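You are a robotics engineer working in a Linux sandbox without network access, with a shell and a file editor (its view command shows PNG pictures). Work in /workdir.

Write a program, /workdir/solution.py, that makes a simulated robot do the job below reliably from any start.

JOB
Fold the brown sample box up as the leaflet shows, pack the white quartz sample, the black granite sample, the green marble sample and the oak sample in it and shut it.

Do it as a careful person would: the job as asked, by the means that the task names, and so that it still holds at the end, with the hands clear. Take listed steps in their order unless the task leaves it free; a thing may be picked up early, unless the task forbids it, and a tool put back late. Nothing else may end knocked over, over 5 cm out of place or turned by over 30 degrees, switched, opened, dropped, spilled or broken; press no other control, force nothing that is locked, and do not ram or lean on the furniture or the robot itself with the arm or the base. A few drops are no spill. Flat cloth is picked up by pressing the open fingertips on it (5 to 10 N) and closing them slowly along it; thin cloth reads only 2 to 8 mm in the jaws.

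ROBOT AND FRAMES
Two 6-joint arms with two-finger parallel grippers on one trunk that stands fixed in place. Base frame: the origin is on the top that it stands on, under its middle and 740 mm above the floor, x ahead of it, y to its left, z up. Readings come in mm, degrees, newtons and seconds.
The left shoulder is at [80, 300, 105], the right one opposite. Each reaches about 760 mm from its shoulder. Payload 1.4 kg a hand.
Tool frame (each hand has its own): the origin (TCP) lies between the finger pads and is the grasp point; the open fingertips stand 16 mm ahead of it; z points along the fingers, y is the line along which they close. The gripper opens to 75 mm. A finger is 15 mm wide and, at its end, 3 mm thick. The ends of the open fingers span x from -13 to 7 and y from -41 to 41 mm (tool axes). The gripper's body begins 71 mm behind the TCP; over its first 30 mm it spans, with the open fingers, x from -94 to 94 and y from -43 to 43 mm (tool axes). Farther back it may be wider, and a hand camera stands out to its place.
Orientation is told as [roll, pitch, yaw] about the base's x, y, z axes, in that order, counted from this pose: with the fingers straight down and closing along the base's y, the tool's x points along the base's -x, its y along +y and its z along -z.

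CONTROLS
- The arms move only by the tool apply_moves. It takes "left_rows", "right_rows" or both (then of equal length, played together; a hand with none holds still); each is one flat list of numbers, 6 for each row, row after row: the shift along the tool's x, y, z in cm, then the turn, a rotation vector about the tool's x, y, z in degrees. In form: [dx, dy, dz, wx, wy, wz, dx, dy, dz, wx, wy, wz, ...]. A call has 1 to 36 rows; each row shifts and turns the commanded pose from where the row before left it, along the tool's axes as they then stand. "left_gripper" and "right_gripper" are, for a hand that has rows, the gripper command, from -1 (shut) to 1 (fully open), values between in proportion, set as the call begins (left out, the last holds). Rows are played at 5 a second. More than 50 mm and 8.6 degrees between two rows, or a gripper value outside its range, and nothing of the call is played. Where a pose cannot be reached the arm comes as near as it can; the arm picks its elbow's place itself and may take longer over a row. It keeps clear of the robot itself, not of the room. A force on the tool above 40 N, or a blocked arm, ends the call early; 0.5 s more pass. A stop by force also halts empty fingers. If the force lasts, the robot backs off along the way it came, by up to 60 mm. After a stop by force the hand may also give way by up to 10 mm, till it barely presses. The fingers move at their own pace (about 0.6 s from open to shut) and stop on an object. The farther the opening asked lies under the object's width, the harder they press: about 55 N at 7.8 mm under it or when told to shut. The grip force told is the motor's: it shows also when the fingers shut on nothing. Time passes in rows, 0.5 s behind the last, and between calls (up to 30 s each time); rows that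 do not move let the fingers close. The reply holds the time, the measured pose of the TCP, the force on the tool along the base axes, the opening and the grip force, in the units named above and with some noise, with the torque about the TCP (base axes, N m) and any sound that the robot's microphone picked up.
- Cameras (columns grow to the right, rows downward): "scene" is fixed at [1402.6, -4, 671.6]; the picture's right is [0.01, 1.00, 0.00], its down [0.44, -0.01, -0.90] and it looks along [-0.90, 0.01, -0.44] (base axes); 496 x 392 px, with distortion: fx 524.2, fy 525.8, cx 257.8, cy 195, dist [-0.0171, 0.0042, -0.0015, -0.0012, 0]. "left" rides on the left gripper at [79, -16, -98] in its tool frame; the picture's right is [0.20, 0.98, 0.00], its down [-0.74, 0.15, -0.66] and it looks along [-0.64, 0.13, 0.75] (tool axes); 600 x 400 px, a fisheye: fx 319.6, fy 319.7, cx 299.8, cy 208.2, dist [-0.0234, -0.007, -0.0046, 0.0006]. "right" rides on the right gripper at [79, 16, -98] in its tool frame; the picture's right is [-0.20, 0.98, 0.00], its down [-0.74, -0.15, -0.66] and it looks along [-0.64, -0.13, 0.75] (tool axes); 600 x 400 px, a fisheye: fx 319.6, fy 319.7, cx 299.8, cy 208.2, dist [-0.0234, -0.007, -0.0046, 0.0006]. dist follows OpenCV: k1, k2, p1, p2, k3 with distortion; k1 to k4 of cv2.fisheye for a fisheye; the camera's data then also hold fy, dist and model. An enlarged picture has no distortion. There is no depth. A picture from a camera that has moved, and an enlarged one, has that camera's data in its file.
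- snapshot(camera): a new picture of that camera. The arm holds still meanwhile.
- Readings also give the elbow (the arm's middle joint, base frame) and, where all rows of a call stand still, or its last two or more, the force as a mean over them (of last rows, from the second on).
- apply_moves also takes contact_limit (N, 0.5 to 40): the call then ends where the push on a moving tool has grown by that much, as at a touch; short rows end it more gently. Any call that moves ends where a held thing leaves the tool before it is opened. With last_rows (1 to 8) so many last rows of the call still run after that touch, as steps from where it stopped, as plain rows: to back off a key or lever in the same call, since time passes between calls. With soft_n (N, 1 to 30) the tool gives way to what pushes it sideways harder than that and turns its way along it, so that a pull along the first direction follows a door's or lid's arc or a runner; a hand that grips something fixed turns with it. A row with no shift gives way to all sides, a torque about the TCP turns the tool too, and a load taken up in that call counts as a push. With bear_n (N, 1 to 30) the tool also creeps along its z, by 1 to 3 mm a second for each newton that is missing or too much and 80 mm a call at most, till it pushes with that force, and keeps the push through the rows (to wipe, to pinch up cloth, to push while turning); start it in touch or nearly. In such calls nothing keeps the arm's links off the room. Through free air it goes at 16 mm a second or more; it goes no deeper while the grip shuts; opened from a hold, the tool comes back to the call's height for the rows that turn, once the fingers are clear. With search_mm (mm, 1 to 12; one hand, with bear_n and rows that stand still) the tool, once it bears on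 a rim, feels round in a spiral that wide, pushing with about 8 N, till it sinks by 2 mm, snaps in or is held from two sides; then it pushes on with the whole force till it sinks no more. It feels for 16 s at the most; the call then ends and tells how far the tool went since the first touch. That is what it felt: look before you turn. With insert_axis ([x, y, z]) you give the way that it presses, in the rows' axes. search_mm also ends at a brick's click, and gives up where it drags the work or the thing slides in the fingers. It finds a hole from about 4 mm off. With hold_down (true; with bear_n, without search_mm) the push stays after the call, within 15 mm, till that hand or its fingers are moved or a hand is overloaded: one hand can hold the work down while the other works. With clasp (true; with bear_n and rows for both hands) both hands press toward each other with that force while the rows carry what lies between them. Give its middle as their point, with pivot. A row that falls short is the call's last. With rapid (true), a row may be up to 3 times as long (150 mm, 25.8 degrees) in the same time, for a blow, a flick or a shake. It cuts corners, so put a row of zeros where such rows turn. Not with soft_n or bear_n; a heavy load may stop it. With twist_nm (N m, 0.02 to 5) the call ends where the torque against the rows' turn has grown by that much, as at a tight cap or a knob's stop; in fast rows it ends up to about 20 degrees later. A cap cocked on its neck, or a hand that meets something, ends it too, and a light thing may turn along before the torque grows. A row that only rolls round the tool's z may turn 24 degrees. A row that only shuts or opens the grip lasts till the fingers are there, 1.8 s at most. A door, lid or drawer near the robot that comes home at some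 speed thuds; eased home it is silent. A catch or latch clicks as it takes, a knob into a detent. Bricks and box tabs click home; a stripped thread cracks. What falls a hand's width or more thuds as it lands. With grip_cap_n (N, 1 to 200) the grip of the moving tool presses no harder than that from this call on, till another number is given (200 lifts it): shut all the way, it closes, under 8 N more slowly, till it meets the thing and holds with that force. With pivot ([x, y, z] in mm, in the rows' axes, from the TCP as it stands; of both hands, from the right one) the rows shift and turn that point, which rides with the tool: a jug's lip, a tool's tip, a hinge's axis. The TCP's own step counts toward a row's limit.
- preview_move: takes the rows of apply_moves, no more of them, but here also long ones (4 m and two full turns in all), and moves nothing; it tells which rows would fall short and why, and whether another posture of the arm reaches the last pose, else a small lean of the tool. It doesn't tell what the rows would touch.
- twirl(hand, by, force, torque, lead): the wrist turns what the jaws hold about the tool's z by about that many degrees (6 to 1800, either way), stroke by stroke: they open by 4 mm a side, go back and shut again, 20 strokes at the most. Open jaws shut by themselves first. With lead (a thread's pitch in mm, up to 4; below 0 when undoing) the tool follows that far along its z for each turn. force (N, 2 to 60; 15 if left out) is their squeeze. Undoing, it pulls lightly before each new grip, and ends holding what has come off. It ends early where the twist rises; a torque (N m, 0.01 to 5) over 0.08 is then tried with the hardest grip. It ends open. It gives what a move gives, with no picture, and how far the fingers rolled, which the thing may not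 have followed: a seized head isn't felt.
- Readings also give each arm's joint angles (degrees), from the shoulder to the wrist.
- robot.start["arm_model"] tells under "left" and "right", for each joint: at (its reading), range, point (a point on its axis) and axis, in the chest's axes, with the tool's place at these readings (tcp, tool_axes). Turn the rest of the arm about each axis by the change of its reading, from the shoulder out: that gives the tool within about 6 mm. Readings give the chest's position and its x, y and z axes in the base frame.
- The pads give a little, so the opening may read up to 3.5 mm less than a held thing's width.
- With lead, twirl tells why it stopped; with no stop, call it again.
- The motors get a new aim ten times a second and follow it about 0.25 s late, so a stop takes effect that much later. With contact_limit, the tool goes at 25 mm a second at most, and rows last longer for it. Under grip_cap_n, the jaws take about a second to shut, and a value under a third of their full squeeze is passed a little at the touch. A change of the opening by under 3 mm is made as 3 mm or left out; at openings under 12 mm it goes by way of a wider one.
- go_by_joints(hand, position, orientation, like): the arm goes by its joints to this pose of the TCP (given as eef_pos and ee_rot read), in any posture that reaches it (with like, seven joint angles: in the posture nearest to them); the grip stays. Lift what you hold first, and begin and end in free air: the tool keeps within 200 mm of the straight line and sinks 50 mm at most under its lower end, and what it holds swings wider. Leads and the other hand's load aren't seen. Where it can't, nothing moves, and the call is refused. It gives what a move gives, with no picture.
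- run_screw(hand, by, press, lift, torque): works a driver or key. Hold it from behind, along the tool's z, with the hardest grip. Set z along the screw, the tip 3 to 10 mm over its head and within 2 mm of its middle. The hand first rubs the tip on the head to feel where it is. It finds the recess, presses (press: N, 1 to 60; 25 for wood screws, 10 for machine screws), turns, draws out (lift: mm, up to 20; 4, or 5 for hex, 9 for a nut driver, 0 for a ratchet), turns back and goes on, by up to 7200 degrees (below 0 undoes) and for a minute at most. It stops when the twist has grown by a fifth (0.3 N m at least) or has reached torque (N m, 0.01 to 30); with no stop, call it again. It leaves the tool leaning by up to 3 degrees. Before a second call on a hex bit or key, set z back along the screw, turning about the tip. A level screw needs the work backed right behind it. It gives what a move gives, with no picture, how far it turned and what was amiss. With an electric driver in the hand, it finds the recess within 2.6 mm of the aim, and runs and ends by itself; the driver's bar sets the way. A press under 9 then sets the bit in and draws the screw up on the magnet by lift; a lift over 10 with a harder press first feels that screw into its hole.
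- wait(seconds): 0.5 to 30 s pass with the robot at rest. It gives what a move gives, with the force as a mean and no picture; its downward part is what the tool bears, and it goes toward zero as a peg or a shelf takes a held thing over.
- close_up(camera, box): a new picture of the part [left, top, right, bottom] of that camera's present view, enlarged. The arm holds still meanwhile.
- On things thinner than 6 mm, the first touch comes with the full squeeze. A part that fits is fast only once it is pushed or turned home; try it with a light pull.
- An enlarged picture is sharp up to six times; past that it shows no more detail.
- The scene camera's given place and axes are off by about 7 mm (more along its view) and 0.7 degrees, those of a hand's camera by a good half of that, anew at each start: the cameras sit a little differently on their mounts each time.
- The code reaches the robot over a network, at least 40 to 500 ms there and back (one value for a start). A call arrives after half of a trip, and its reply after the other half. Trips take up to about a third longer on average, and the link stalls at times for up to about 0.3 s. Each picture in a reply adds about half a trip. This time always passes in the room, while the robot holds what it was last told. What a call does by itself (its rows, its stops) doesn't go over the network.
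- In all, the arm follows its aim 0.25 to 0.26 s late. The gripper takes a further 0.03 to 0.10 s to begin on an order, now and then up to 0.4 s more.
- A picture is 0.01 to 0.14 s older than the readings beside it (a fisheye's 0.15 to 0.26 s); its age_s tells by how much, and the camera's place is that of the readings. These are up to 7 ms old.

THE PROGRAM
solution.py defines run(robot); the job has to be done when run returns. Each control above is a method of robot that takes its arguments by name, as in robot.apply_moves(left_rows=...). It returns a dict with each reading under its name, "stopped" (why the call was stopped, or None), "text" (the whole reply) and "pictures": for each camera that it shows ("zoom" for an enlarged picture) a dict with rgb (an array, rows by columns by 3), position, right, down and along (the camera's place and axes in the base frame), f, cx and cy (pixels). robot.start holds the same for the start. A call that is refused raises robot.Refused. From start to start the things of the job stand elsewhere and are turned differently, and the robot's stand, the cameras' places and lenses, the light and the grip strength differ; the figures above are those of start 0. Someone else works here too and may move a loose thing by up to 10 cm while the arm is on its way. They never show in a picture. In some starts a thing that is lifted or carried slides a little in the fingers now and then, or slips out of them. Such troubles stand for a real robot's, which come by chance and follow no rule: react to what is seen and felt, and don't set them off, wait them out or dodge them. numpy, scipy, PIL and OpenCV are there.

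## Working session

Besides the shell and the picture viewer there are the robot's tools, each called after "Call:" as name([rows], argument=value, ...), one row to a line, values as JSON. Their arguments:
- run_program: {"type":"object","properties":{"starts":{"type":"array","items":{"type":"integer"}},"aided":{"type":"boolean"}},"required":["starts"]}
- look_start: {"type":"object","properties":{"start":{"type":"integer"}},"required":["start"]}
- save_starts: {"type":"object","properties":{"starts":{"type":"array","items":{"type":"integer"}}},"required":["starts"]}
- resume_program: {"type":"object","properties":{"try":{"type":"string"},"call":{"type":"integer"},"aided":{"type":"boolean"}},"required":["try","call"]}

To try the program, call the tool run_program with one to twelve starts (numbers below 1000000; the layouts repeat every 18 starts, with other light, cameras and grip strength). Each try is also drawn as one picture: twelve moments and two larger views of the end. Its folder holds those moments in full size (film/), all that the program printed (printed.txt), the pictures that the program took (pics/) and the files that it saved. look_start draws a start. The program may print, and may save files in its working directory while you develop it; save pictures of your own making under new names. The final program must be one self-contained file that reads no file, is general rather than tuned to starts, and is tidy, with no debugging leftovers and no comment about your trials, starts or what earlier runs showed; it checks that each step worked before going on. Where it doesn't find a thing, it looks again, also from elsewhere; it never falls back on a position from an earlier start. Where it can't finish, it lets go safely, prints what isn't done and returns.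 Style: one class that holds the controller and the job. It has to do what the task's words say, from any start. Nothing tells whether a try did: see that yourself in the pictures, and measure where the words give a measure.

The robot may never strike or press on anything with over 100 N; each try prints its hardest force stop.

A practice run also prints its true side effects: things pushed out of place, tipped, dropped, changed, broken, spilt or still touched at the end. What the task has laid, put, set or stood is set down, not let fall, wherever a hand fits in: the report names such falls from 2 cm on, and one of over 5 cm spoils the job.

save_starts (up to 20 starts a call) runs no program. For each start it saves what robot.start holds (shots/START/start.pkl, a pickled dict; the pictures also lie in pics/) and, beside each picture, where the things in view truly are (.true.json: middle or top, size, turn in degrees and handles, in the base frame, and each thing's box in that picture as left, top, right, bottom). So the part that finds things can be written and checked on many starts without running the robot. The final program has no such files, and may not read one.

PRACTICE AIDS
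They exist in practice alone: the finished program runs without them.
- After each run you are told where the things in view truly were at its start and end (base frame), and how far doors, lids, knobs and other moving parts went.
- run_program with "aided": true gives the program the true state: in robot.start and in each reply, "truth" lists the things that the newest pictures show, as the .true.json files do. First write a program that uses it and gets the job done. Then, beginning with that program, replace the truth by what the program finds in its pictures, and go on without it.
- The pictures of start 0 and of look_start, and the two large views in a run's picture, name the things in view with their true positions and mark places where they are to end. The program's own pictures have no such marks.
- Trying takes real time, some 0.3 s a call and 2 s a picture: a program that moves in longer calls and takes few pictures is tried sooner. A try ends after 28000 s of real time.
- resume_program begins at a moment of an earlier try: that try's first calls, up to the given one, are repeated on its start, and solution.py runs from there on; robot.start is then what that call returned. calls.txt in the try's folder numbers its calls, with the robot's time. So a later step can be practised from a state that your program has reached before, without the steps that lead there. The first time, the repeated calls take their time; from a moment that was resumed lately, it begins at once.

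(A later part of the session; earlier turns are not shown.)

View /workdir/pics/tmp.png

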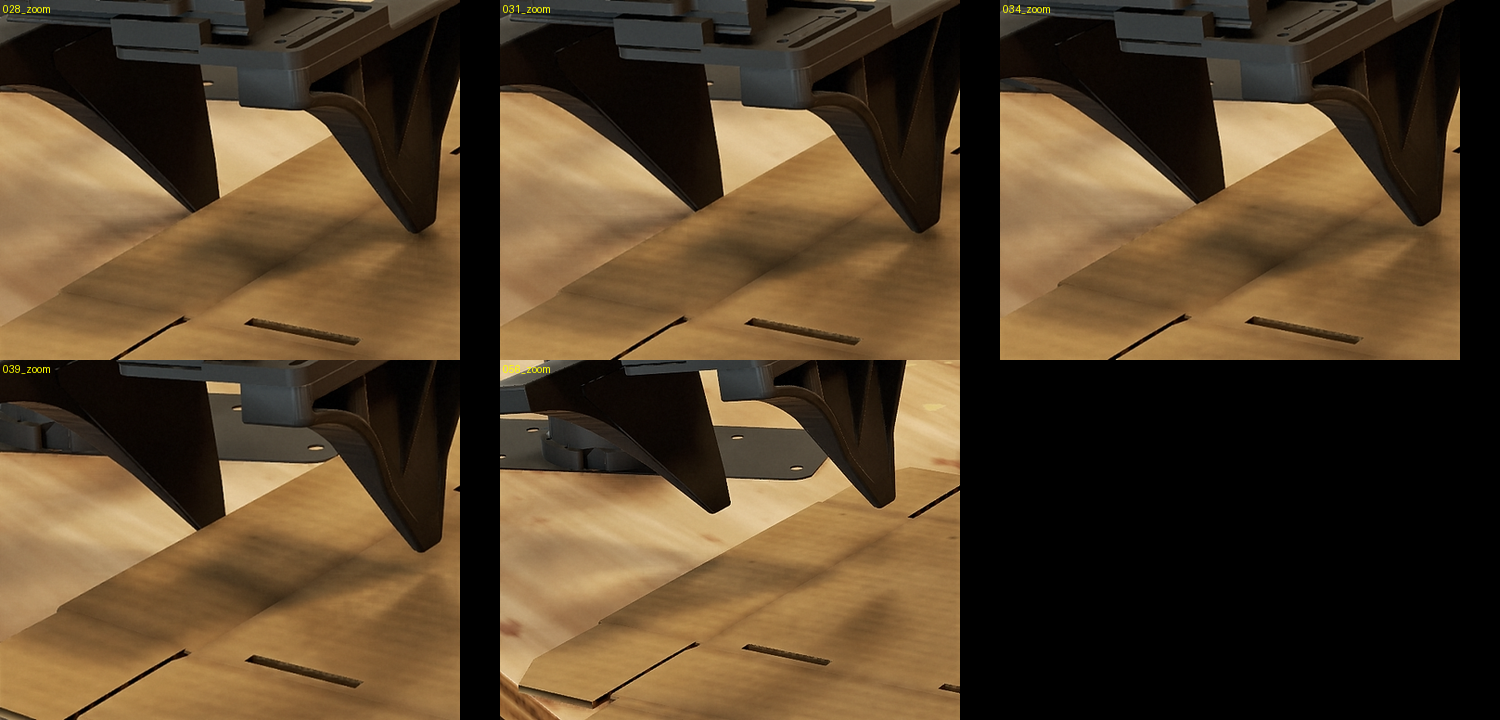

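```bash
cd /workdir; ls; wc -l dev/*.py; cat dev/lib.py
```

```text
__pycache__
dev
pics
runs
shots
solution.py
start0
    9 dev/blank.py
   77 dev/cal.py
   15 dev/dims.py
   30 dev/e1.py
   22 dev/e2.py
   24 dev/e3.py
   18 dev/e4.py
   22 dev/e5.py
   19 dev/fing.py
   15 dev/kin.py
   97 dev/lib.py
   50 dev/mosaic.py
   14 dev/sheet.py
   14 dev/t_arm.py
   25 dev/t_arm2.py
   18 dev/t_fit.py
   16 dev/t_tip.py
    8 dev/t_tip2.py
   18 dev/top.py
   28 dev/util.py
  106 dev/vis.py
  645 total
import numpy as np, cv2, json, pickle, time
from scipy.spatial.transform import Rotation as Ro
np.set_printoptions(precision=1,suppress=True,linewidth=200)
DOWN=np.diag([-1.,1,-1])
def rot(axis,deg):
    if isinstance(axis,str): axis=np.eye(3)['xyz'.index(axis)]
    return Ro.from_rotvec(np.radians(deg)*np.asarray(axis,float)/np.linalg.norm(axis)).as_matrix()
def from_rpy(e): return Ro.from_euler('xyz',e,degrees=True).as_matrix()@DOWN
def to_rpy(R): return Ro.from_matrix(R@DOWN).as_euler('xyz',degrees=True)
def rotvec(R): return np.degrees(Ro.from_matrix(R).as_rotvec())
SY={'left':300.,'right':-300.}
LO=np.array([-148,-88,2,-88,-88,-118.]); HI=np.array([148,118,175,88,88,118.])
def ik(hand,p,R):
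    W=p-R@[44,0,166.3]-[60,SY[hand],0]
    th=np.arctan2(W[1],W[0]); er=np.array([np.cos(th),np.sin(th),0]); et=np.array([-er[1],er[0],0])
    z=R[:,2]; q5=np.arcsin(np.clip(z@et,-1,1)); ph=np.arctan2(z@er,z[2])%(2*np.pi)
    r=W@er-74*np.sin(ph)-20; h=W[2]-74*np.cos(ph)-105
    L1,L2=264.,252.24; D=np.hypot(r,h); c=(D*D-L1*L1-L2*L2)/(2*L1*L2)
    if abs(c)>1: return None
    e=np.arccos(c); q2=np.arctan2(r,h)-np.arctan2(L2*np.sin(e),L1+L2*np.cos(e)); q3=e+np.arctan2(60,245)
    x0=np.cos(ph)*er-np.sin(ph)*np.array([0,0,1.])
    q6=np.arctan2(np.cross(x0,R[:,0])@z,x0@R[:,0])
    return np.degrees([th,q2,q3,ph-q2-q3,q5,q6])
def margin(hand,p,R):
    q=ik(hand,p,R)
    return -99 if q is None else min((q-LO).min(),(HI-q).min())
def tool(heading,lean=0,lean_dir=0):
    """tool -x points to azimuth heading; the top of the hand leans by lean toward azimuth lean_dir"""
    a=np.radians(lean_dir)
    return rot([-np.sin(a),np.cos(a),0],lean)@rot('z',heading)@DOWN
TIP=np.array([-3,0,16.])
class Dev:
    def __init__(s,robot):
        s.robot=robot; s.r=robot.start; s.cmd={}; s.n=0; s.things={}; s.log=[]
        s.note(robot.start)
        for h in SY: s.cmd[h]=s.pose(h)
    def note(s,r):
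        if 'left_eef_pos' in r: s.r=r
        t=r.get('truth')
        if t:
            for x in (t['things'] if isinstance(t,dict) else t): s.things[x['name'].replace('brown sample box','').strip() or 'box']=x
        if r.get('stopped'): print('STOPPED',r['stopped'])
        return r
    def pose(s,h): return np.array(s.r[h+'_eef_pos'],float),from_rpy(s.r[h+'_ee_rot'])
    def go(s,h,p,R):
        r=s.note(s.robot.go_by_joints(hand=h,position=[float(v) for v in p],orientation=[float(v) for v in to_rpy(R)])); s.cmd[h]=(np.array(p,float),R); return r
    def steps(s,h,way,mm,deg):
        p,R=s.cmd[h]; out=[]
        for q,Q in way:
            q=np.asarray(q,float); w=rotvec(R.T@Q)
            n=max(1,int(np.ceil(max(np.linalg.norm(q-p)/mm,np.linalg.norm(w)/deg)-1e-6)))
            out+=[(p+(q-p)*k/n,R@Ro.from_rotvec(np.radians(w)*k/n).as_matrix()) for k in range(1,n+1)]
            p,R=q,Q
        return out
    def move(s,left=None,right=None,mm=30,deg=7,grip=None,hold=0,**kw):
        ways={h:s.steps(h,w if isinstance(w,list) else [w],mm,deg) for h,w in (('left',left),('right',right)) if w is not None}
        n=max(len(w) for w in ways.values())+hold
        for h,w in ways.items():
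            w+=[w[-1]]*(n-len(w))
            m=min(margin(h,*x) for x in w)
            if m<0: print('UNREACHABLE',h,m,[ik(h,*x) for x in w if margin(h,*x)<0][:1])
        for a in range(0,n,36):
            args={}
            for h,w in ways.items():
                p,R=s.cmd[h]; rows=[]
                for q,Q in w[a:a+36]:
                    rows+=list(R.T@(q-p)/10)+list(rotvec(R.T@Q)); p,R=q,Q
                args[h+'_rows']=[round(float(v),4) for v in rows]; s.cmd[h]=(p,R)
                if grip and h in grip: args[h+'_gripper']=float(grip[h]/37.5-1)
            r=s.note(s.robot.apply_moves(**args,**kw))
            if 'short' in r['text']: print([l for l in r['text'].split('\n') if 'short' in l])
            if r['stopped']:
                for h in ways: s.cmd[h]=s.pose(h)
                break
        return r
    def grip(s,h,w,**kw): return s.move(**{h:s.cmd[h]},grip={h:w},hold=2,**kw)
    def tip(s,h,p,R,off=TIP,**kw): return s.move(**{h:(np.asarray(p,float)-R@off,R)},**kw)
    def state(s,h,tag=''):
        p,R=s.pose(h); c,C=s.cmd[h]
        print(tag,h[0],'t',s.r['time_s'],'p',p,'p-cmd',p-c,'rot-cmd',rotvec(R@C.T),'F',s.r[h+'_wrist_force'],'op',s.r[h+'_opening'])
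    def boxframe(s):
        b=s.things['box']; s.B=rot('z',b['yaw']); s.b=np.array(b['centre'][:2]+[0.]); s.yaw=b['yaw']
    def W(s,x,y,z): return s.b+s.B@[x,y,z]
    def angles(s): print('   ang',{k:v['now'] for k,v in s.things.items() if 'now' in v and abs(v['now'])>0.5},'box',s.things['box']['centre'],s.things['box']['yaw'],s.things['box']['tilt'])
    def zoom(s,P,half=130):
        c=s.robot.start['pictures'].get('scene') or s.scene
        d=np.asarray(P)-c['position']; z=d@c['along']; u=c['cx']+c['f']*(d@c['right'])/z; v=c['cy']+c['f']*(d@c['down'])/z; k=half*c['f']/z
        return s.note(s.robot.close_up(camera='scene',box=[float(max(0,u-k)),float(max(0,v-k*.79)),float(min(496,u+k)),float(min(392,v+k*.79))]))
    def snap(s,h): return s.note(s.robot.snapshot(camera=h))
def fk(hand,q):
    th,q2,q3,q4,q5,q6=np.radians(q); er=np.array([np.cos(th),np.sin(th),0]); et=np.array([-er[1],er[0],0]); ez=np.array([0,0,1.])
    u=lambda a:np.sin(a)*er+np.cos(a)*ez
    ph=q2+q3+q4
    W=np.array([60,SY[hand],105])+20*er+264*u(q2)+252.24*u(q2+q3-np.arctan2(60,245))+74*u(ph)
    z=np.cos(q5)*u(ph)+np.sin(q5)*et; x0=u(ph+np.pi/2); x=np.cos(q6)*x0+np.sin(q6)*np.cross(z,x0)
    R=np.stack([x,np.cross(z,x),z],1)
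    return W+R@[44,0,166.3],R
```

```bash
cd /workdir; cat dev/vis.py; cat dev/cal.py; cat dev/e5.py; cat dev/mk.sh; cat dev/sheet.py; cat dev/util.py
```

```text
from scipy.optimize import least_squares
from scipy import ndimage as ni
def project(cam,P):
    d=np.asarray(P,float)-np.asarray(cam['position'])
    x=d@np.asarray(cam['right']); y=d@np.asarray(cam['down']); z=d@np.asarray(cam['along'])
    f=cam['f']; fy=cam.get('fy',f); m=cam.get('model')
    if m=='fisheye':
        r=np.hypot(x,y)+1e-9; t=np.arctan2(r,z); k=cam['dist']; t2=t*t
        td=t*(1+t2*(k[0]+t2*(k[1]+t2*(k[2]+t2*k[3])))); a=x/r*td; b=y/r*td; bad=t>1.1
    else:
        zz=np.maximum(z,1e-3); a=x/zz; b=y/zz; bad=(z<=1)|(a*a+b*b>2)
        if m=='radial':
            k=cam['dist']; r2=a*a+b*b; s=1+r2*(k[0]+r2*(k[1]+r2*k[4]))
            a,b=a*s+2*k[2]*a*b+k[3]*(r2+2*a*a), b*s+k[2]*(r2+2*b*b)+2*k[3]*a*b
    return np.stack([np.where(bad,-1e4,cam['cx']+f*a),np.where(bad,-1e4,cam['cy']+fy*b)],-1)
def moved(cam,x,piv):
    c=dict(cam); R=Ro.from_rotvec(np.radians(x[3:6])).as_matrix()
    c['position']=piv+R@(cam['position']-piv)+x[:3]
    for k in('right','down','along'): c[k]=R@cam[k]
    return c
HALF_OUT=[[(0,-175.5),(23,-175.5)],[(26,-178.7),(58,-178.7)],[(61,-175.5),(71.7,-175.5),(71.7,-133)],[(79,-131.7),(111,-131.7),(122.3,-113),(122.3,-75)],[(124.3,-72),(124.3,72)],[(122.5,75),(122.5,110),(113,129.3),(80,129.3)],
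 [(84,134),(101,152),(111,176),(111,245),(72,259)],[(66,269),(55,307),(0,307)]]
HALF_CREASE=[[(76.5,-70),(76.5,70)],[(0,76.5),(72,76.5)],[(80,73.2),(120,73.2)],[(80,-73.2),(120,-73.2)],[(0,124.5),(68,124.5)],[(71.8,137),(71.8,255)],[(0,267.7),(64,267.7)],[(0,-76.5),(22,-76.5)],
 [(77.3,78),(77.3,122)],[(77.1,-78),(77.1,-122)],[(26,-69.3),(58,-69.3)],[(0,-124.5),(72,-124.5)],[(0,-131.2),(72,-131.2)]]
def flat_points(step=9):
    P=[];T=[];K=[];I=[];n=0
    for kind,ls in ((0,HALF_OUT),(1,HALF_CREASE)):
        for l in ls:
            for a,c in zip(l,l[1:]):
                a=np.array(a,float);c=np.array(c,float);L=np.linalg.norm(c-a);m=max(1,round(L/step))
                for sx in (1,-1):
                    for t in (np.arange(m)+.5)/m:
                        P.append([*((a+(c-a)*t)*[sx,1]),3]); T.append([*((c-a)/L*[sx,1]),0]); K.append(kind); I.append(n)
                n+=1
    return np.array(P),np.array(T),np.array(K),np.array(I)
def responses(cam):
    """oriented edge and dark-line strength, 12 directions"""
    rgb=cam['rgb'].astype(np.float32); lg=np.log(rgb+12)
    ch=np.stack([lg.mean(-1),2.5*(lg[...,0]-lg[...,2])/2,4*(lg[...,1]-(lg[...,0]*.7+lg[...,2]*.3))],-1).astype(np.float32)
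    E=[];Rg=[]
    y,x=np.mgrid[-9:10,-9:10]
    for a in np.arange(12)*np.pi/12:
        n=x*np.cos(a)+y*np.sin(a); t=-x*np.sin(a)+y*np.cos(a)
        k1=n*np.exp(-n*n/2/1.1**2-t*t/2/3.5**2); k1/=abs(k1).sum()/2
        g=np.exp(-n*n/2/1.8**2-t*t/2/3.5**2); k2=(n*n/1.8**2-1)*g; k2-=g*k2.sum()/g.sum(); k2/=abs(k2).sum()/2
        E.append(np.linalg.norm(cv2.filter2D(ch,-1,k1.astype(np.float32)),axis=-1)); Rg.append(cv2.filter2D(ch[...,0],-1,k2.astype(np.float32)))
    v=rgb.max(-1); dark=(v<0.42*np.percentile(v,75)).astype(np.uint8)
    dark=cv2.dilate(cv2.morphologyEx(dark,cv2.MORPH_OPEN,np.ones((8,8))),np.ones((13,13)))
    return np.array([E,np.maximum(Rg,0)]),dark
def fit_pose(cam,P,T,K,piv,sig=(6,3),coarse=True,resp=None):
    F,dark=resp or responses(cam); H,Wd=dark.shape
    S=F/(F+np.array([.09,.035],np.float32)[:,None,None,None]); S=S*S
    def look(x):
        c=moved(cam,x,piv); uv=project(c,P); t=project(c,P+T)-uv; n=np.stack([-t[:,1],t[:,0]],1); n/=np.linalg.norm(n,axis=1)[:,None]+1e-9
        return uv,n,np.round(np.arctan2(n[:,1],n[:,0])/np.pi*12).astype(int)%12
    def inside(uv): return (uv[...,0]>3)&(uv[...,0]<Wd-4)&(uv[...,1]>3)&(uv[...,1]<H-4)
    def idx(uv): return np.round(uv[...,1]).astype(int).clip(0,H-1),np.round(uv[...,0]).astype(int).clip(0,Wd-1)
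    sg=np.repeat(sig,3).astype(float)
    def refine(x,ranges):
        for rng in ranges:
            uv,n,o=look(x); s=np.arange(-rng,rng+.1,.5); q=uv[:,None]+n[:,None]*s[None,:,None]
            v,u=idx(q); ok=inside(q).all(1)&(dark[idx(uv)]==0)
            r=ni.map_coordinates(S.reshape(24,H,Wd),[np.broadcast_to((K*12+o)[:,None],v.shape),q[...,1],q[...,0]],order=1)*(1-dark[v,u])
            k=(r*np.exp(-.5*(s/rng/1.2)**2)).argmax(1); w=r[np.arange(len(k)),k]*ok*(k>0)*(k<len(s)-1); tgt=uv+n*s[k][:,None]
            m=w>.06
            if m.sum()<6: return x,0,0,np.zeros((6,6))
            Pm,tm,nm,wm=P[m],tgt[m],n[m],np.sqrt(w[m])
            for it in range(4):
                e=lambda x:((project(moved(cam,x,piv),Pm)-tm)*nm).sum(1).clip(-50,50)
                e0=e(x); J=np.stack([(e(x+.01*d)-e0)/.01 for d in np.eye(6)],1)
                ww=wm**2/(1+(e0/max(1,rng/4))**2)**1.5
                x=x-np.linalg.solve((J.T*ww)@J+np.diag(1/sg**2),(J.T*ww)@e0+x/sg**2)
        good=(w[m]*np.exp(-.5*(e(x)/1.0)**2)).sum()
        return x,good-.5*((x/sg)**2).sum(),good/max(1,ok.sum()),(J.T*ww)@J
    starts=[np.zeros(6)]
    if coarse:
        rs=np.random.RandomState(0); X=rs.randn(6000,6)*sg*1.1
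        uv,n,o=look(np.zeros(6)); ok=inside(uv); J=np.stack([(look(d*.1)[0]-uv)/.1 for d in np.eye(6)],-1)[ok]
        Sb=np.array([[cv2.GaussianBlur(cv2.dilate(a,np.ones((5,5))),(0,0),2) for a in b] for b in S]); Sb=(Sb-Sb.mean(1,keepdims=True)*.7)*(1-dark)
        q=uv[ok]+np.einsum('pij,nj->npi',J,X); v,u=idx(q); sc=(Sb[K[ok],o[ok],v,u]*inside(q)).sum(1)
        starts+=list(X[np.argsort(-sc)[:8]])
    out=max((refine(x,(10,6,4)) for x in starts),key=lambda r:r[1])
    return refine(out[0],(4,3,3))
def overlay(cam,P,K=None,sc=1):
    im=cv2.resize(cam['rgb'],None,fx=sc,fy=sc,interpolation=cv2.INTER_CUBIC)
    for i,(u,v) in enumerate(project(cam,P)):
        if u>0: cv2.circle(im,(int(((u+.5)*sc-.5)*8),int(((v+.5)*sc-.5)*8)),8,(0,0,255) if K is None or K[i]==0 else (255,0,0),-1,shift=3)
    return im
def warp(cam,P,img=None):
    uv=project(cam,P).astype(np.float32)
    return cv2.remap(cam['rgb'] if img is None else img,uv[...,0],uv[...,1],cv2.INTER_LINEAR)
def mount_shift(cam,p,R,opening):
    """shift (tool axes) of the camera's place that puts the fingertips where the picture shows them"""
    tips=[];seen=[]
    for sy in (-1,1):
        y0=sy*(opening/2+1.5); zs=np.arange(-20,42,.25); ys=np.arange(-18,18,.25)+y0
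        Z,Y=np.meshgrid(zs,ys,indexing='ij'); Q=np.stack([0*Y+7,Y,Z],-1)@R.T+p
        g=cv2.GaussianBlur(warp(cam,Q).astype(np.float32).mean(-1),(0,0),1)
        lo,hi=np.percentile(g[:20],8),np.median(g[-40:])
        if hi<1.7*lo: return None
        n,lab=cv2.connectedComponents((g<(lo+hi)/2).astype(np.uint8)); m=lab==np.bincount(lab[:5][lab[:5]>0]).argmax()
        top=np.nonzero(m.sum(1)>=6)[0].max()
        if top>len(zs)-8 or m[top-12].sum()>40: return None
        tips.append(np.array([7,y0,16.5])@R.T+p); seen.append(project(cam,np.array([7,ys[m[top-5]].mean(),zs[top]])@R.T+p))
    res=lambda s:np.r_[(project(dict(cam,position=cam['position']+R@s),np.array(tips))-seen).ravel()/.6,s/3]
    return least_squares(res,np.zeros(3)).x
class Cal(Dev):
    """commands and poses in the true frame"""
    def __init__(s,robot):
        s.x=np.zeros(15); s.C=np.diag(np.r_[[1.5,1,1,1.5,2,2.5]*2,1,1,.5]**2); s.mount={h:None for h in SY}
        s.robot=robot; s.r=robot.start; s.things={}; s.note(robot.start); s.raw={h:s.read(h) for h in SY}; s.calls=0
    def off(s,h): return s.x[:6] if h=='left' else s.x[6:12]
    def read(s,h): return Dev.pose(s,h)
    def true(s,h,p,R,off=None): return fk(h,ik(h,p,R)+(s.off(h) if off is None else off))
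    def toraw(s,h,p,R):
        q=ik(h,p,R)
        if q is None: raise RuntimeError(f'unreachable {h} {p}')
        return fk(h,q-s.off(h))
    def pose(s,h): return s.true(h,*s.read(h))
    @property
    def cmd(s): return {h:s.true(h,*s.raw[h]) for h in SY}
    def sync(s):
        for h in SY:
            p,R=s.read(h); s.note(s.robot.go_by_joints(hand=h,position=[float(v) for v in p+[0,0,10]],orientation=[float(v) for v in to_rpy(R)])); s.raw[h]=(p+[0,0,10],R)
    def move(s,left=None,right=None,mm=30,deg=7,grip=None,hold=0,**kw):
        ways={h:[s.toraw(h,*x) for x in s.steps(h,w if isinstance(w,list) else [w],mm,deg)] for h,w in (('left',left),('right',right)) if w is not None}
        n=max(len(w) for w in ways.values())+hold
        for h,w in ways.items():
            w+=[w[-1]]*(n-len(w)); m=min(margin(h,*x) for x in w)
            if m<0: print('UNREACHABLE',h,m,[ik(h,*x) for x in w if margin(h,*x)<0][:1])
        for a in range(0,n,36):
            args={}
            for h,w in ways.items():
                p,R=s.raw[h]; rows=[]
                for q,Q in w[a:a+36]:
                    rows+=list(R.T@(q-p)/10)+list(rotvec(R.T@Q)); p,R=q,Q
                args[h+'_rows']=[round(float(v),4) for v in rows]; s.raw[h]=(p,R)
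                if grip and h in grip: args[h+'_gripper']=float(grip[h]/37.5-1)
            r=s.note(s.robot.apply_moves(**args,**kw))
            if 'short' in r['text']: print([l for l in r['text'].split('\n') if 'short' in l])
            if r['stopped']:
                for h in ways: s.raw[h]=s.read(h)
                break
        return r
    def jmove(s,h,p,R,**kw):
        a,b=ik(h,*s.cmd[h]),ik(h,p,R); n=int(max(abs(b-a))/4)+1; p0=s.cmd[h][0]
        return s.move(**{h:[(p0+(p-p0)*k/n,fk(h,a+(b-a)*k/n)[1]) for k in range(1,n+1)]},**kw)
    def boxframe(s):
        b=s.things['box']; s.x[12:]=[*b['centre'][:2],b['yaw']]
    @property
    def yaw(s): return s.x[14]
    @property
    def B(s): return rot('z',s.x[14])
    @property
    def b(s): return np.r_[s.x[12:14],0]
    def camera(s,h,pic,x=None):
        p,R=s.read(h); pt,Rt=s.true(h,p,R); D=Rt@R.T; m=s.mount[h] if s.mount[h] is not None else np.zeros(3)
        return dict(pic,position=pt+D@(pic['position']-p)+Rt@m,**{k:D@pic[k] for k in ('right','down','along')})
    def calibrate(s,h,poses):
        shots=[]
        for p,R in poses:
            s.jmove(h,p,R,hold=1); r=s.snap(h); shots.append((r['pictures'][h],s.r))
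        pic=dict(shots[-1][0],rgb=np.max([a['rgb'] for a,b in shots],0))
        s.mount[h]=mount_shift(pic,*s.read(h),s.r[h+'_opening']); print('mount',s.mount[h])
        for k,(pic,r) in enumerate(shots):
            s.r=r; s.see(h,wide=k==0,pic=pic)
    def see(s,h,keep=None,wide=False,pic=None):
        pic=pic or s.snap(h)['pictures'][h]
        P,T,K,I=flat_points()
        if keep is not None: m=keep(P); P,T,K=P[m],T[m],K[m]
        cam=s.camera(h,pic); p,R=s.pose(h); q=ik(h,*s.read(h))
        x,sc,fr,H=fit_pose(cam,P@s.B.T+s.b,T@s.B.T,K,p,sig=(7,3) if wide else (4,1.5))
        def pred(y):
            pp,RR=fk(h,q+(y[:6] if h=='left' else y[6:12])); Z=s.B@rot('z',y[14]).T
            return np.r_[Z@(pp-np.r_[y[12:14],0])+s.b-p,rotvec(Z@RR@R.T)]
        J=np.stack([pred(s.x+.01*e)/.01 for e in np.eye(15)],1)
        N=np.linalg.inv(H/4+np.eye(6)*1e-4)+np.diag([.7,.7,.7,.3,.3,.3])**2
        G=s.C@J.T@np.linalg.inv(J@s.C@J.T+N); s.x=s.x+G@x; s.C=s.C-G@J@s.C
        print('see',h,x,round(sc),round(fr,2),'off',s.off(h),'box',s.x[12:])
    def loc(s,h,off=TIP,tag=''):
        p,R=s.pose(h); c,C=s.cmd[h]
        print(tag,h[0],'t',s.r['time_s'],'tip',(p+R@off-s.b)@s.B,'cmd',(c+C@off-s.b)@s.B,'drot',rotvec(R@C.T)@s.B,'F',np.array(s.r[h+'_wrist_force'])@s.B,'op',s.r[h+'_opening'])
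    def angles(s,tag=''): print('   ',tag,{k:round(v['now']) for k,v in s.things.items() if 'now' in v and abs(v['now'])>0.5},'box',s.things['box']['centre'],s.things['box']['yaw'],s.things['box']['tilt'])
def run(robot):
    d=Cal(robot); d.boxframe(); d.sync()
    L,Rr='left','right'
    R=tool(d.yaw-90,10,d.yaw+180); off=np.array([-3,-37.5,16])
    d.calibrate(Rr,[(d.W(-40,0,120),tool(d.yaw-50)),(d.W(0,30,90),tool(d.yaw-110)),(d.W(-40,30,80),tool(d.yaw))])
    d.tip(Rr,d.W(-175,0,60),R,off)
    RL=tool(d.yaw-90,28,d.yaw)
    d.calibrate(L,[(d.W(90,0,120),tool(d.yaw-150)),(d.W(70,0,80),tool(d.yaw-100)),(d.W(70,0,70),RL)])
    d.tip(L,d.W(55,0,10),RL,grip={L:0}); d.tip(L,d.W(55,0,-12),RL,mm=10); d.loc(L)
    d.tip(Rr,d.W(-128,0,10),R,off); d.see(Rr); d.loc(Rr,off)
    d.tip(Rr,d.W(-128,0,-3),R,off); d.loc(Rr,off)
    P=d.W(-100,0,20)
    d.tip(Rr,d.W(-98,0,-1),R,off,mm=5); d.loc(Rr,off); d.zoom(P,70)
    for x,z in ((-98,2),(-98,4),(-98,6),(-98,9),(-98,12),(-98,18),(-98,22),(-85,25)):
        d.tip(Rr,d.W(x,0,z),R,off,mm=2); d.loc(Rr,off); d.angles()
        if z in (4,9,22): d.zoom(P,70)
    for x in (-78,-65,-55,-45,-35):
        d.tip(Rr,d.W(x,0,25),R,off,mm=5); d.angles(x)
        d.tip(Rr,d.W(-125,0,25),R,off,mm=15); d.angles('back')
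    d.zoom(P,90)
    for i in range(2):
        d.note(robot.wait(seconds=10)); d.angles()
#!/bin/bash
cd /workdir/dev; cat "$@" > ../solution.py; python3 -m py_compile ../solution.py
import sys,glob
from PIL import Image,ImageDraw
run=sorted(glob.glob('/workdir/runs/'+sys.argv[1]+'*'))[-1]
pat=sys.argv[2] if len(sys.argv)>2 else ''
fs=[f for f in sorted(glob.glob(run+'/pics/*.png')) if '000_' not in f and any(p in f.split('/')[-1] for p in pat.split(','))]
sl=sys.argv[3] if len(sys.argv)>3 else ':'
fs=eval('fs['+sl+']')
cols=int(sys.argv[4]) if len(sys.argv)>4 else 3
w=1500//cols; h=int(w*0.72)
W=Image.new('RGB',(w*cols,h*((len(fs)+cols-1)//cols)))
for k,f in enumerate(fs):
    i=Image.open(f).convert('RGB'); s=min(w/i.width,h/i.height); i=i.resize((int(i.width*s),int(i.height*s)),Image.LANCZOS)
    ImageDraw.Draw(i).text((3,3),f.split('/')[-1][:-4],fill=(255,255,0)); W.paste(i,(w*(k%cols),h*(k//cols)))
W.save('/workdir/pics/tmp.png'); print(len(fs))
import numpy as np, cv2, json, pickle
def project(cam,P):
    P=np.asarray(P,float); d=P-np.asarray(cam['position'])
    x=d@np.asarray(cam['right']); y=d@np.asarray(cam['down']); z=d@np.asarray(cam['along'])
    f=cam['f']; fy=cam.get('fy',f); m=cam.get('model')
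    if m=='fisheye':
        r=np.hypot(x,y)+1e-9; t=np.arctan2(r,z); k=cam['dist']; t2=t*t
        td=t*(1+t2*(k[0]+t2*(k[1]+t2*(k[2]+t2*k[3])))); a=x/r*td; b=y/r*td
        bad=t>1.25
    else:
        zz=np.maximum(z,1e-3); a=x/zz; b=y/zz; bad=(z<=1)|(a*a+b*b>2)
        if m=='radial':
            k=cam['dist']; r2=a*a+b*b; s=1+r2*(k[0]+r2*(k[1]+r2*k[4]))
            a,b=a*s+2*k[2]*a*b+k[3]*(r2+2*a*a), b*s+k[2]*(r2+2*b*b)+2*k[3]*a*b
    u=np.where(bad,-1e4,cam['cx']+f*a); v=np.where(bad,-1e4,cam['cy']+fy*b)
    return np.stack([u,v],-1)
def warp(cam,P):
    uv=project(cam,P).astype(np.float32)
    return cv2.remap(cam['rgb'],uv[...,0],uv[...,1],cv2.INTER_CUBIC)
def start(i): return pickle.load(open(f'/workdir/shots/{i}/start.pkl','rb'))
def truth(i):
    th={}
    for c in ['scene','left','right']:
        for t in json.load(open(f'/workdir/shots/{i}/pics/000_{c}.true.json'))['things']: th[t['name']]=t
    return th
def loadpic(path):
    from PIL import Image
    c=json.load(open(path[:-4]+'.json')); c['rgb']=np.array(Image.open(path).convert('RGB')); return c
```

View /workdir/start0/pics/000_scene.png

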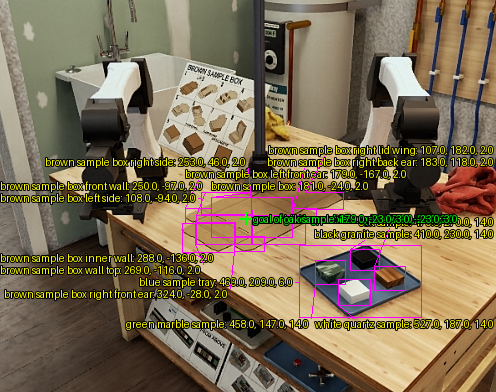

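```bash
cd /workdir; ls pics runs runs/011_start6 runs/011_start6/film; cat runs/011_start6/printed.txt; cat shots/6/pics/000_scene.true.json | head -c 5000
```

```text
pics:
all0.png
all1.png
blank.png
leaf.png
mosaic_raw.png
tmp.png
tmp2.png

runs:
002_start14
003_start13
003_start2
004_start1
005_start6
006_start6
007_start14
008_start1
009_start1
009_start11
010_start6
011_start6

runs/011_start6:
calls.txt
film
film.png
pics
printed.txt
solution.py

runs/011_start6/film:
00_0s.png
01_9s.png
02_21s.png
03_29s.png
04_34s.png
05_46s.png
06_52s.png
07_63s.png
08_69s.png
09_75s.png
10_97s.png
11_97s.png
mount [ 1.8 -0.8  0. ]
see right [ 3.8 -6.5  0.3 -1.3  2.   1.5] 87 0.48 off [-1.3  0.9 -0.5  1.3  0.3 -2.6] box [238.6 -90.1  72.9]
see right [ 2.6 -1.5  0.3 -0.9  0.6 -0. ] 77 0.45 off [-1.6  1.2 -0.9  1.7  0.2 -2.7] box [238.3 -90.1  72.6]
see right [ 1.1 -0.2 -0.4 -0.2  0.3  0.3] 100 0.45 off [-1.7  1.3 -0.9  1.8  0.3 -3. ] box [238.3 -90.2  72.7]
mount [ 3.5 -6.   3.6]
see left [ 1.5 -4.8 -0.4  2.1 -2.1 -1.3] 100 0.47 off [-1.3  0.8 -0.7 -0.   2.6 -0.2] box [238.1 -89.7  72.7]
see left [ 1.8  0.3  1.3  0.5  0.4 -0.2] 70 0.47 off [-1.2  0.9 -1.   0.3  2.6  0. ] box [238.  -89.5  72.8]
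see left [ 0.9  2.2  0.6  0.5  0.2 -0.3] 60 0.45 off [-1.1  0.9 -0.9  0.3  2.5  0.2] box [238.  -89.7  72.8]
 l t 35.5 tip [53.4 -0.7  2.5] cmd [ 55.   0. -12.] drot [-0.4  0.9 -0. ] F [1.6 0.4 7.1] op 0.0
see right [2.  4.2 0.1 0.1 0.5 0.2] 57 0.5 off [-1.4  1.4 -0.9  1.9  0.3 -2.2] box [236.5 -90.5  72.3]
 r t 36.7 tip [-125.8   -2.    10.6] cmd [-126.2   -0.6   10.2] drot [-0.3 -0.3 -0.1] F [ 0.1 -3.6  1.8] op 75.0
 r t 38.4 tip [-127.6   -0.4    1.9] cmd [-128.    0.   -3.] drot [ 0.  -0.3 -0.4] F [ 0.5 -1.2  7.8] op 75.0
 r t 40.4 tip [-124.9    0.3    0.8] cmd [-98.   0.  -1.] drot [-1.   5.8  0.8] F [-7.9 -1.2  5.8] op 75.0
 r t 41.8 tip [-123.8    1.     1.1] cmd [-98.   0.   2.] drot [-0.9  5.8  0.6] F [-5.  -2.   3.5] op 75.0
     {} box [239.0, -92.0, 2.0] 73.0 0
 r t 42.6 tip [-123.7    1.     1.1] cmd [-98.   0.   4.] drot [-0.9  5.8  0.6] F [-6.3 -2.1  1.2] op 75.0
     {} box [239.0, -92.0, 2.0] 73.0 0
 r t 43.7 tip [-123.6    1.     1.2] cmd [-98.  -0.   6.] drot [-0.9  5.8  0.5] F [-5.5 -2.2 -0.2] op 75.0
     {} box [239.0, -92.0, 2.0] 73.0 0
 r t 44.8 tip [-123.2    1.4    3.8] cmd [-98.   0.   9.] drot [-0.7  6.   0.4] F [-6.4  3.  -3.5] op 75.0
     {'left side': 2} box [238.0, -92.0, 2.0] 73.0 0
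 r t 46.1 tip [-123.3    1.3    6.5] cmd [-98.   0.  12.] drot [-0.6  6.1  0.4] F [-3.5 -0.6 -2.1] op 75.0
     {'left side': 3, 'right side': 1} box [238.0, -91.0, 2.0] 73.0 1
 r t 47.5 tip [-123.1    1.7   12.1] cmd [-98.  -0.  18.] drot [-0.6  6.1  0.3] F [-4.3  0.6 -0.9] op 75.0
     {'left side': 4, 'right side': 2, 'back wall': 1} box [238.0, -91.0, 4.0] 73.0 2
 r t 48.6 tip [-122.8    1.7   15.2] cmd [-98.  -0.  22.] drot [-0.5  6.1  0.3] F [-3.5 -0.8 -5.5] op 75.0
     {'left side': 4, 'right side': 3, 'back wall': 1} box [238.0, -91.0, 5.0] 73.0 3
 r t 50.9 tip [-121.4    2.5   19.7] cmd [-85.   0.  25.] drot [-0.7  8.3  0.7] F [-8.2 -1.5 -1.7] op 75.0
     {'left side': 6, 'right side': 4, 'back wall': 1} box [238.0, -91.0, 7.0] 72.0 4
    -78 {'left side': 6, 'right side': 4, 'back wall': 1} box [237.0, -90.0, 7.0] 72.0 4
    back {'right side': 1} box [237.0, -90.0, 2.0] 72.0 0
    -65 {'right side': 1} box [237.0, -91.0, 2.0] 72.0 0
    back {'right side': 1} box [237.0, -91.0, 2.0] 72.0 0
    -55 {'right side': 1} box [237.0, -91.0, 2.0] 72.0 0
    back {'right side': 1} box [237.0, -91.0, 2.0] 72.0 0
    -45 {'right side': 1} box [237.0, -91.0, 2.0] 72.0 0
    back {'right side': 1} box [237.0, -91.0, 2.0] 72.0 0
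    -35 {'right side': 1} box [237.0, -91.0, 2.0] 72.0 0
    back {'right side': 1} box [237.0, -91.0, 2.0] 72.0 0
     {'right side': 1} box [237.0, -92.0, 2.0] 72.0 0
     {'right side': 1} box [237.0, -92.0, 2.0] 72.0 0
{"time_s": 0.0, "things": [{"name": "brown sample box", "centre": [239.0, -90.0, 2.0], "size": [153.0, 153.0, 3.0], "yaw": 73.0, "tilt": 0, "foot_top_z": [0.0, 3.0], "box": [165, 238, 275, 280]}, {"name": "white quartz sample", "centre": [400.0, 159.0, 14.0], "size": [45.0, 45.0, 20.0], "yaw": -176.0, "tilt": 0, "foot_top_z": [4.0, 24.0], "box": [344, 284, 378, 310]}, {"name": "brown sample box inside", "top": [237.0, -89.0, 3.0], "size": [126.0, 116.0], "yaw": 73.0}, {"name": "black granite sample", "centre": [308.0, 244.0, 14.0], "size": [45.0, 45.0, 20.0], "yaw": -176.0, "tilt": 0, "foot_top_z": [4.0, 24.0], "box": [391, 263, 424, 285]}, {"name": "green marble sample", "centre": [321.0, 148.0, 14.0], "size": [45.0, 45.0, 20.0], "yaw": -168.0, "tilt": 0, "foot_top_z": [4.0, 24.0], "box": [335, 264, 368, 286]}, {"name": "oak sample", "centre": [388.0, 254.0, 14.0], "size": [45.0, 45.0, 19.0], "yaw": -175.0, "tilt": 0, "foot_top_z": [4.0, 23.0], "box": [404, 284, 443, 309]}, {"name": "blue sample tray", "centre": [354.0, 201.0, 6.0], "size": [180.0, 200.0, 11.0], "yaw": -172.0, "tilt": 0, "foot_top_z": [0.0, 11.0], "box": [317, 263, 467, 321]}, {"name": "brown sample box left front ear", "centre": [307.0, -216.0, 2.0], "handles": [[332.0, -213.0, 2.0]], "moves": "turns", "axis": [-0.29, -0.96, 0.0], "pivot": [279.0, -208.0, 2.0], "now": -0.0, "shut_open": [90.0, 0.0], "box": [129, 259, 164, 277]}, {"name": "brown sample box inner wall", "centre": [387.0, -135.0, 2.0], "handles": [[402.0, -140.0, 2.0]], "moves": "turns", "axis": [-0.29, -0.96, 0.0], "pivot":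 [364.0, -128.0, 2.0], "now": -0.0, "shut_open": [90.0, 0.0], "box": [132, 276, 223, 305]}, {"name": "brown sample box wall top", "centre": [361.0, -127.0, 2.0], "moves": "turns", "axis": [-0.29, -0.96, 0.0], "pivot": [358.0, -126.0, 2.0], "now": -0.0, "shut_open": [90.0, 0.0], "box": [147, 275, 224, 292]}, {"name": "brown sample box front wall", "centre": [335.0, -119.0, 2.0], "moves": "turns", "axis": [-0.29, -0.96, 0.0], "pivot": [312.0, -112.0, 2.0], "now": -0.0, "shut_open": [90.0, 0.0], "box": [147, 265, 239, 291]}, {"name": "brown sample box left side", "centre": [209.0, -186.0, 2.0], "moves": "turns", "axis": [-0.96, 0.29, 0.0], "pivot": [216.0, -163.0, 2.0], "now": -0.0, "shut_open": [90.0, 0.0], "box": [144, 235, 205, 265]}, {"name": "brown sample box right front ear", "centre": [366.0, -24.0, 2.0], "handles": [[387.0, -34.0, 2.0]], "moves": "turns", "axis": [-0.29, -0.96, 0.0], "pivot": [338.0, -14.0, 2.0], "now": -0.0, "shut_open": [90.0, 0.0], "box": [225, 278, 264, 298]}, {"name": "brown sample box right side", "centre": [268.0, 6.0, 2.0], "moves": "turns", "axis": [0.96, -0.29, 0.0], "pivot": [261.0, -17.0, 2.0], "now": -0.0, "shut_open": [90.0, 0.0], "box": [240, 249, 296, 284]}, {"name": "brown sample box left back ear", "centre": [114.0, -157.0, 2.0], "handles": [[97.0, -142.0, 2.0]], "moves": "turns", "axis": [0.29, 0.96, 0.0], "pivot": [139.0, -165.0, 2.0], "now": 0.0, "shut_open": [90.0, 0.0], "box": [188, 229, 218, 239]}, {"name": "brown sample box right back ear", "centre": [172.0, 35.0, 2.0], "handles": [[151.0, 37.0, 2.0]], "moves": "turns", "axis": [0.29, 0.96, 0.0], "pivot": [198.0, 28.0, 2.0], "now": 0.0, "shut_open": [90.0, 0.0], "box": [275, 240, 301, 253]}]}
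```

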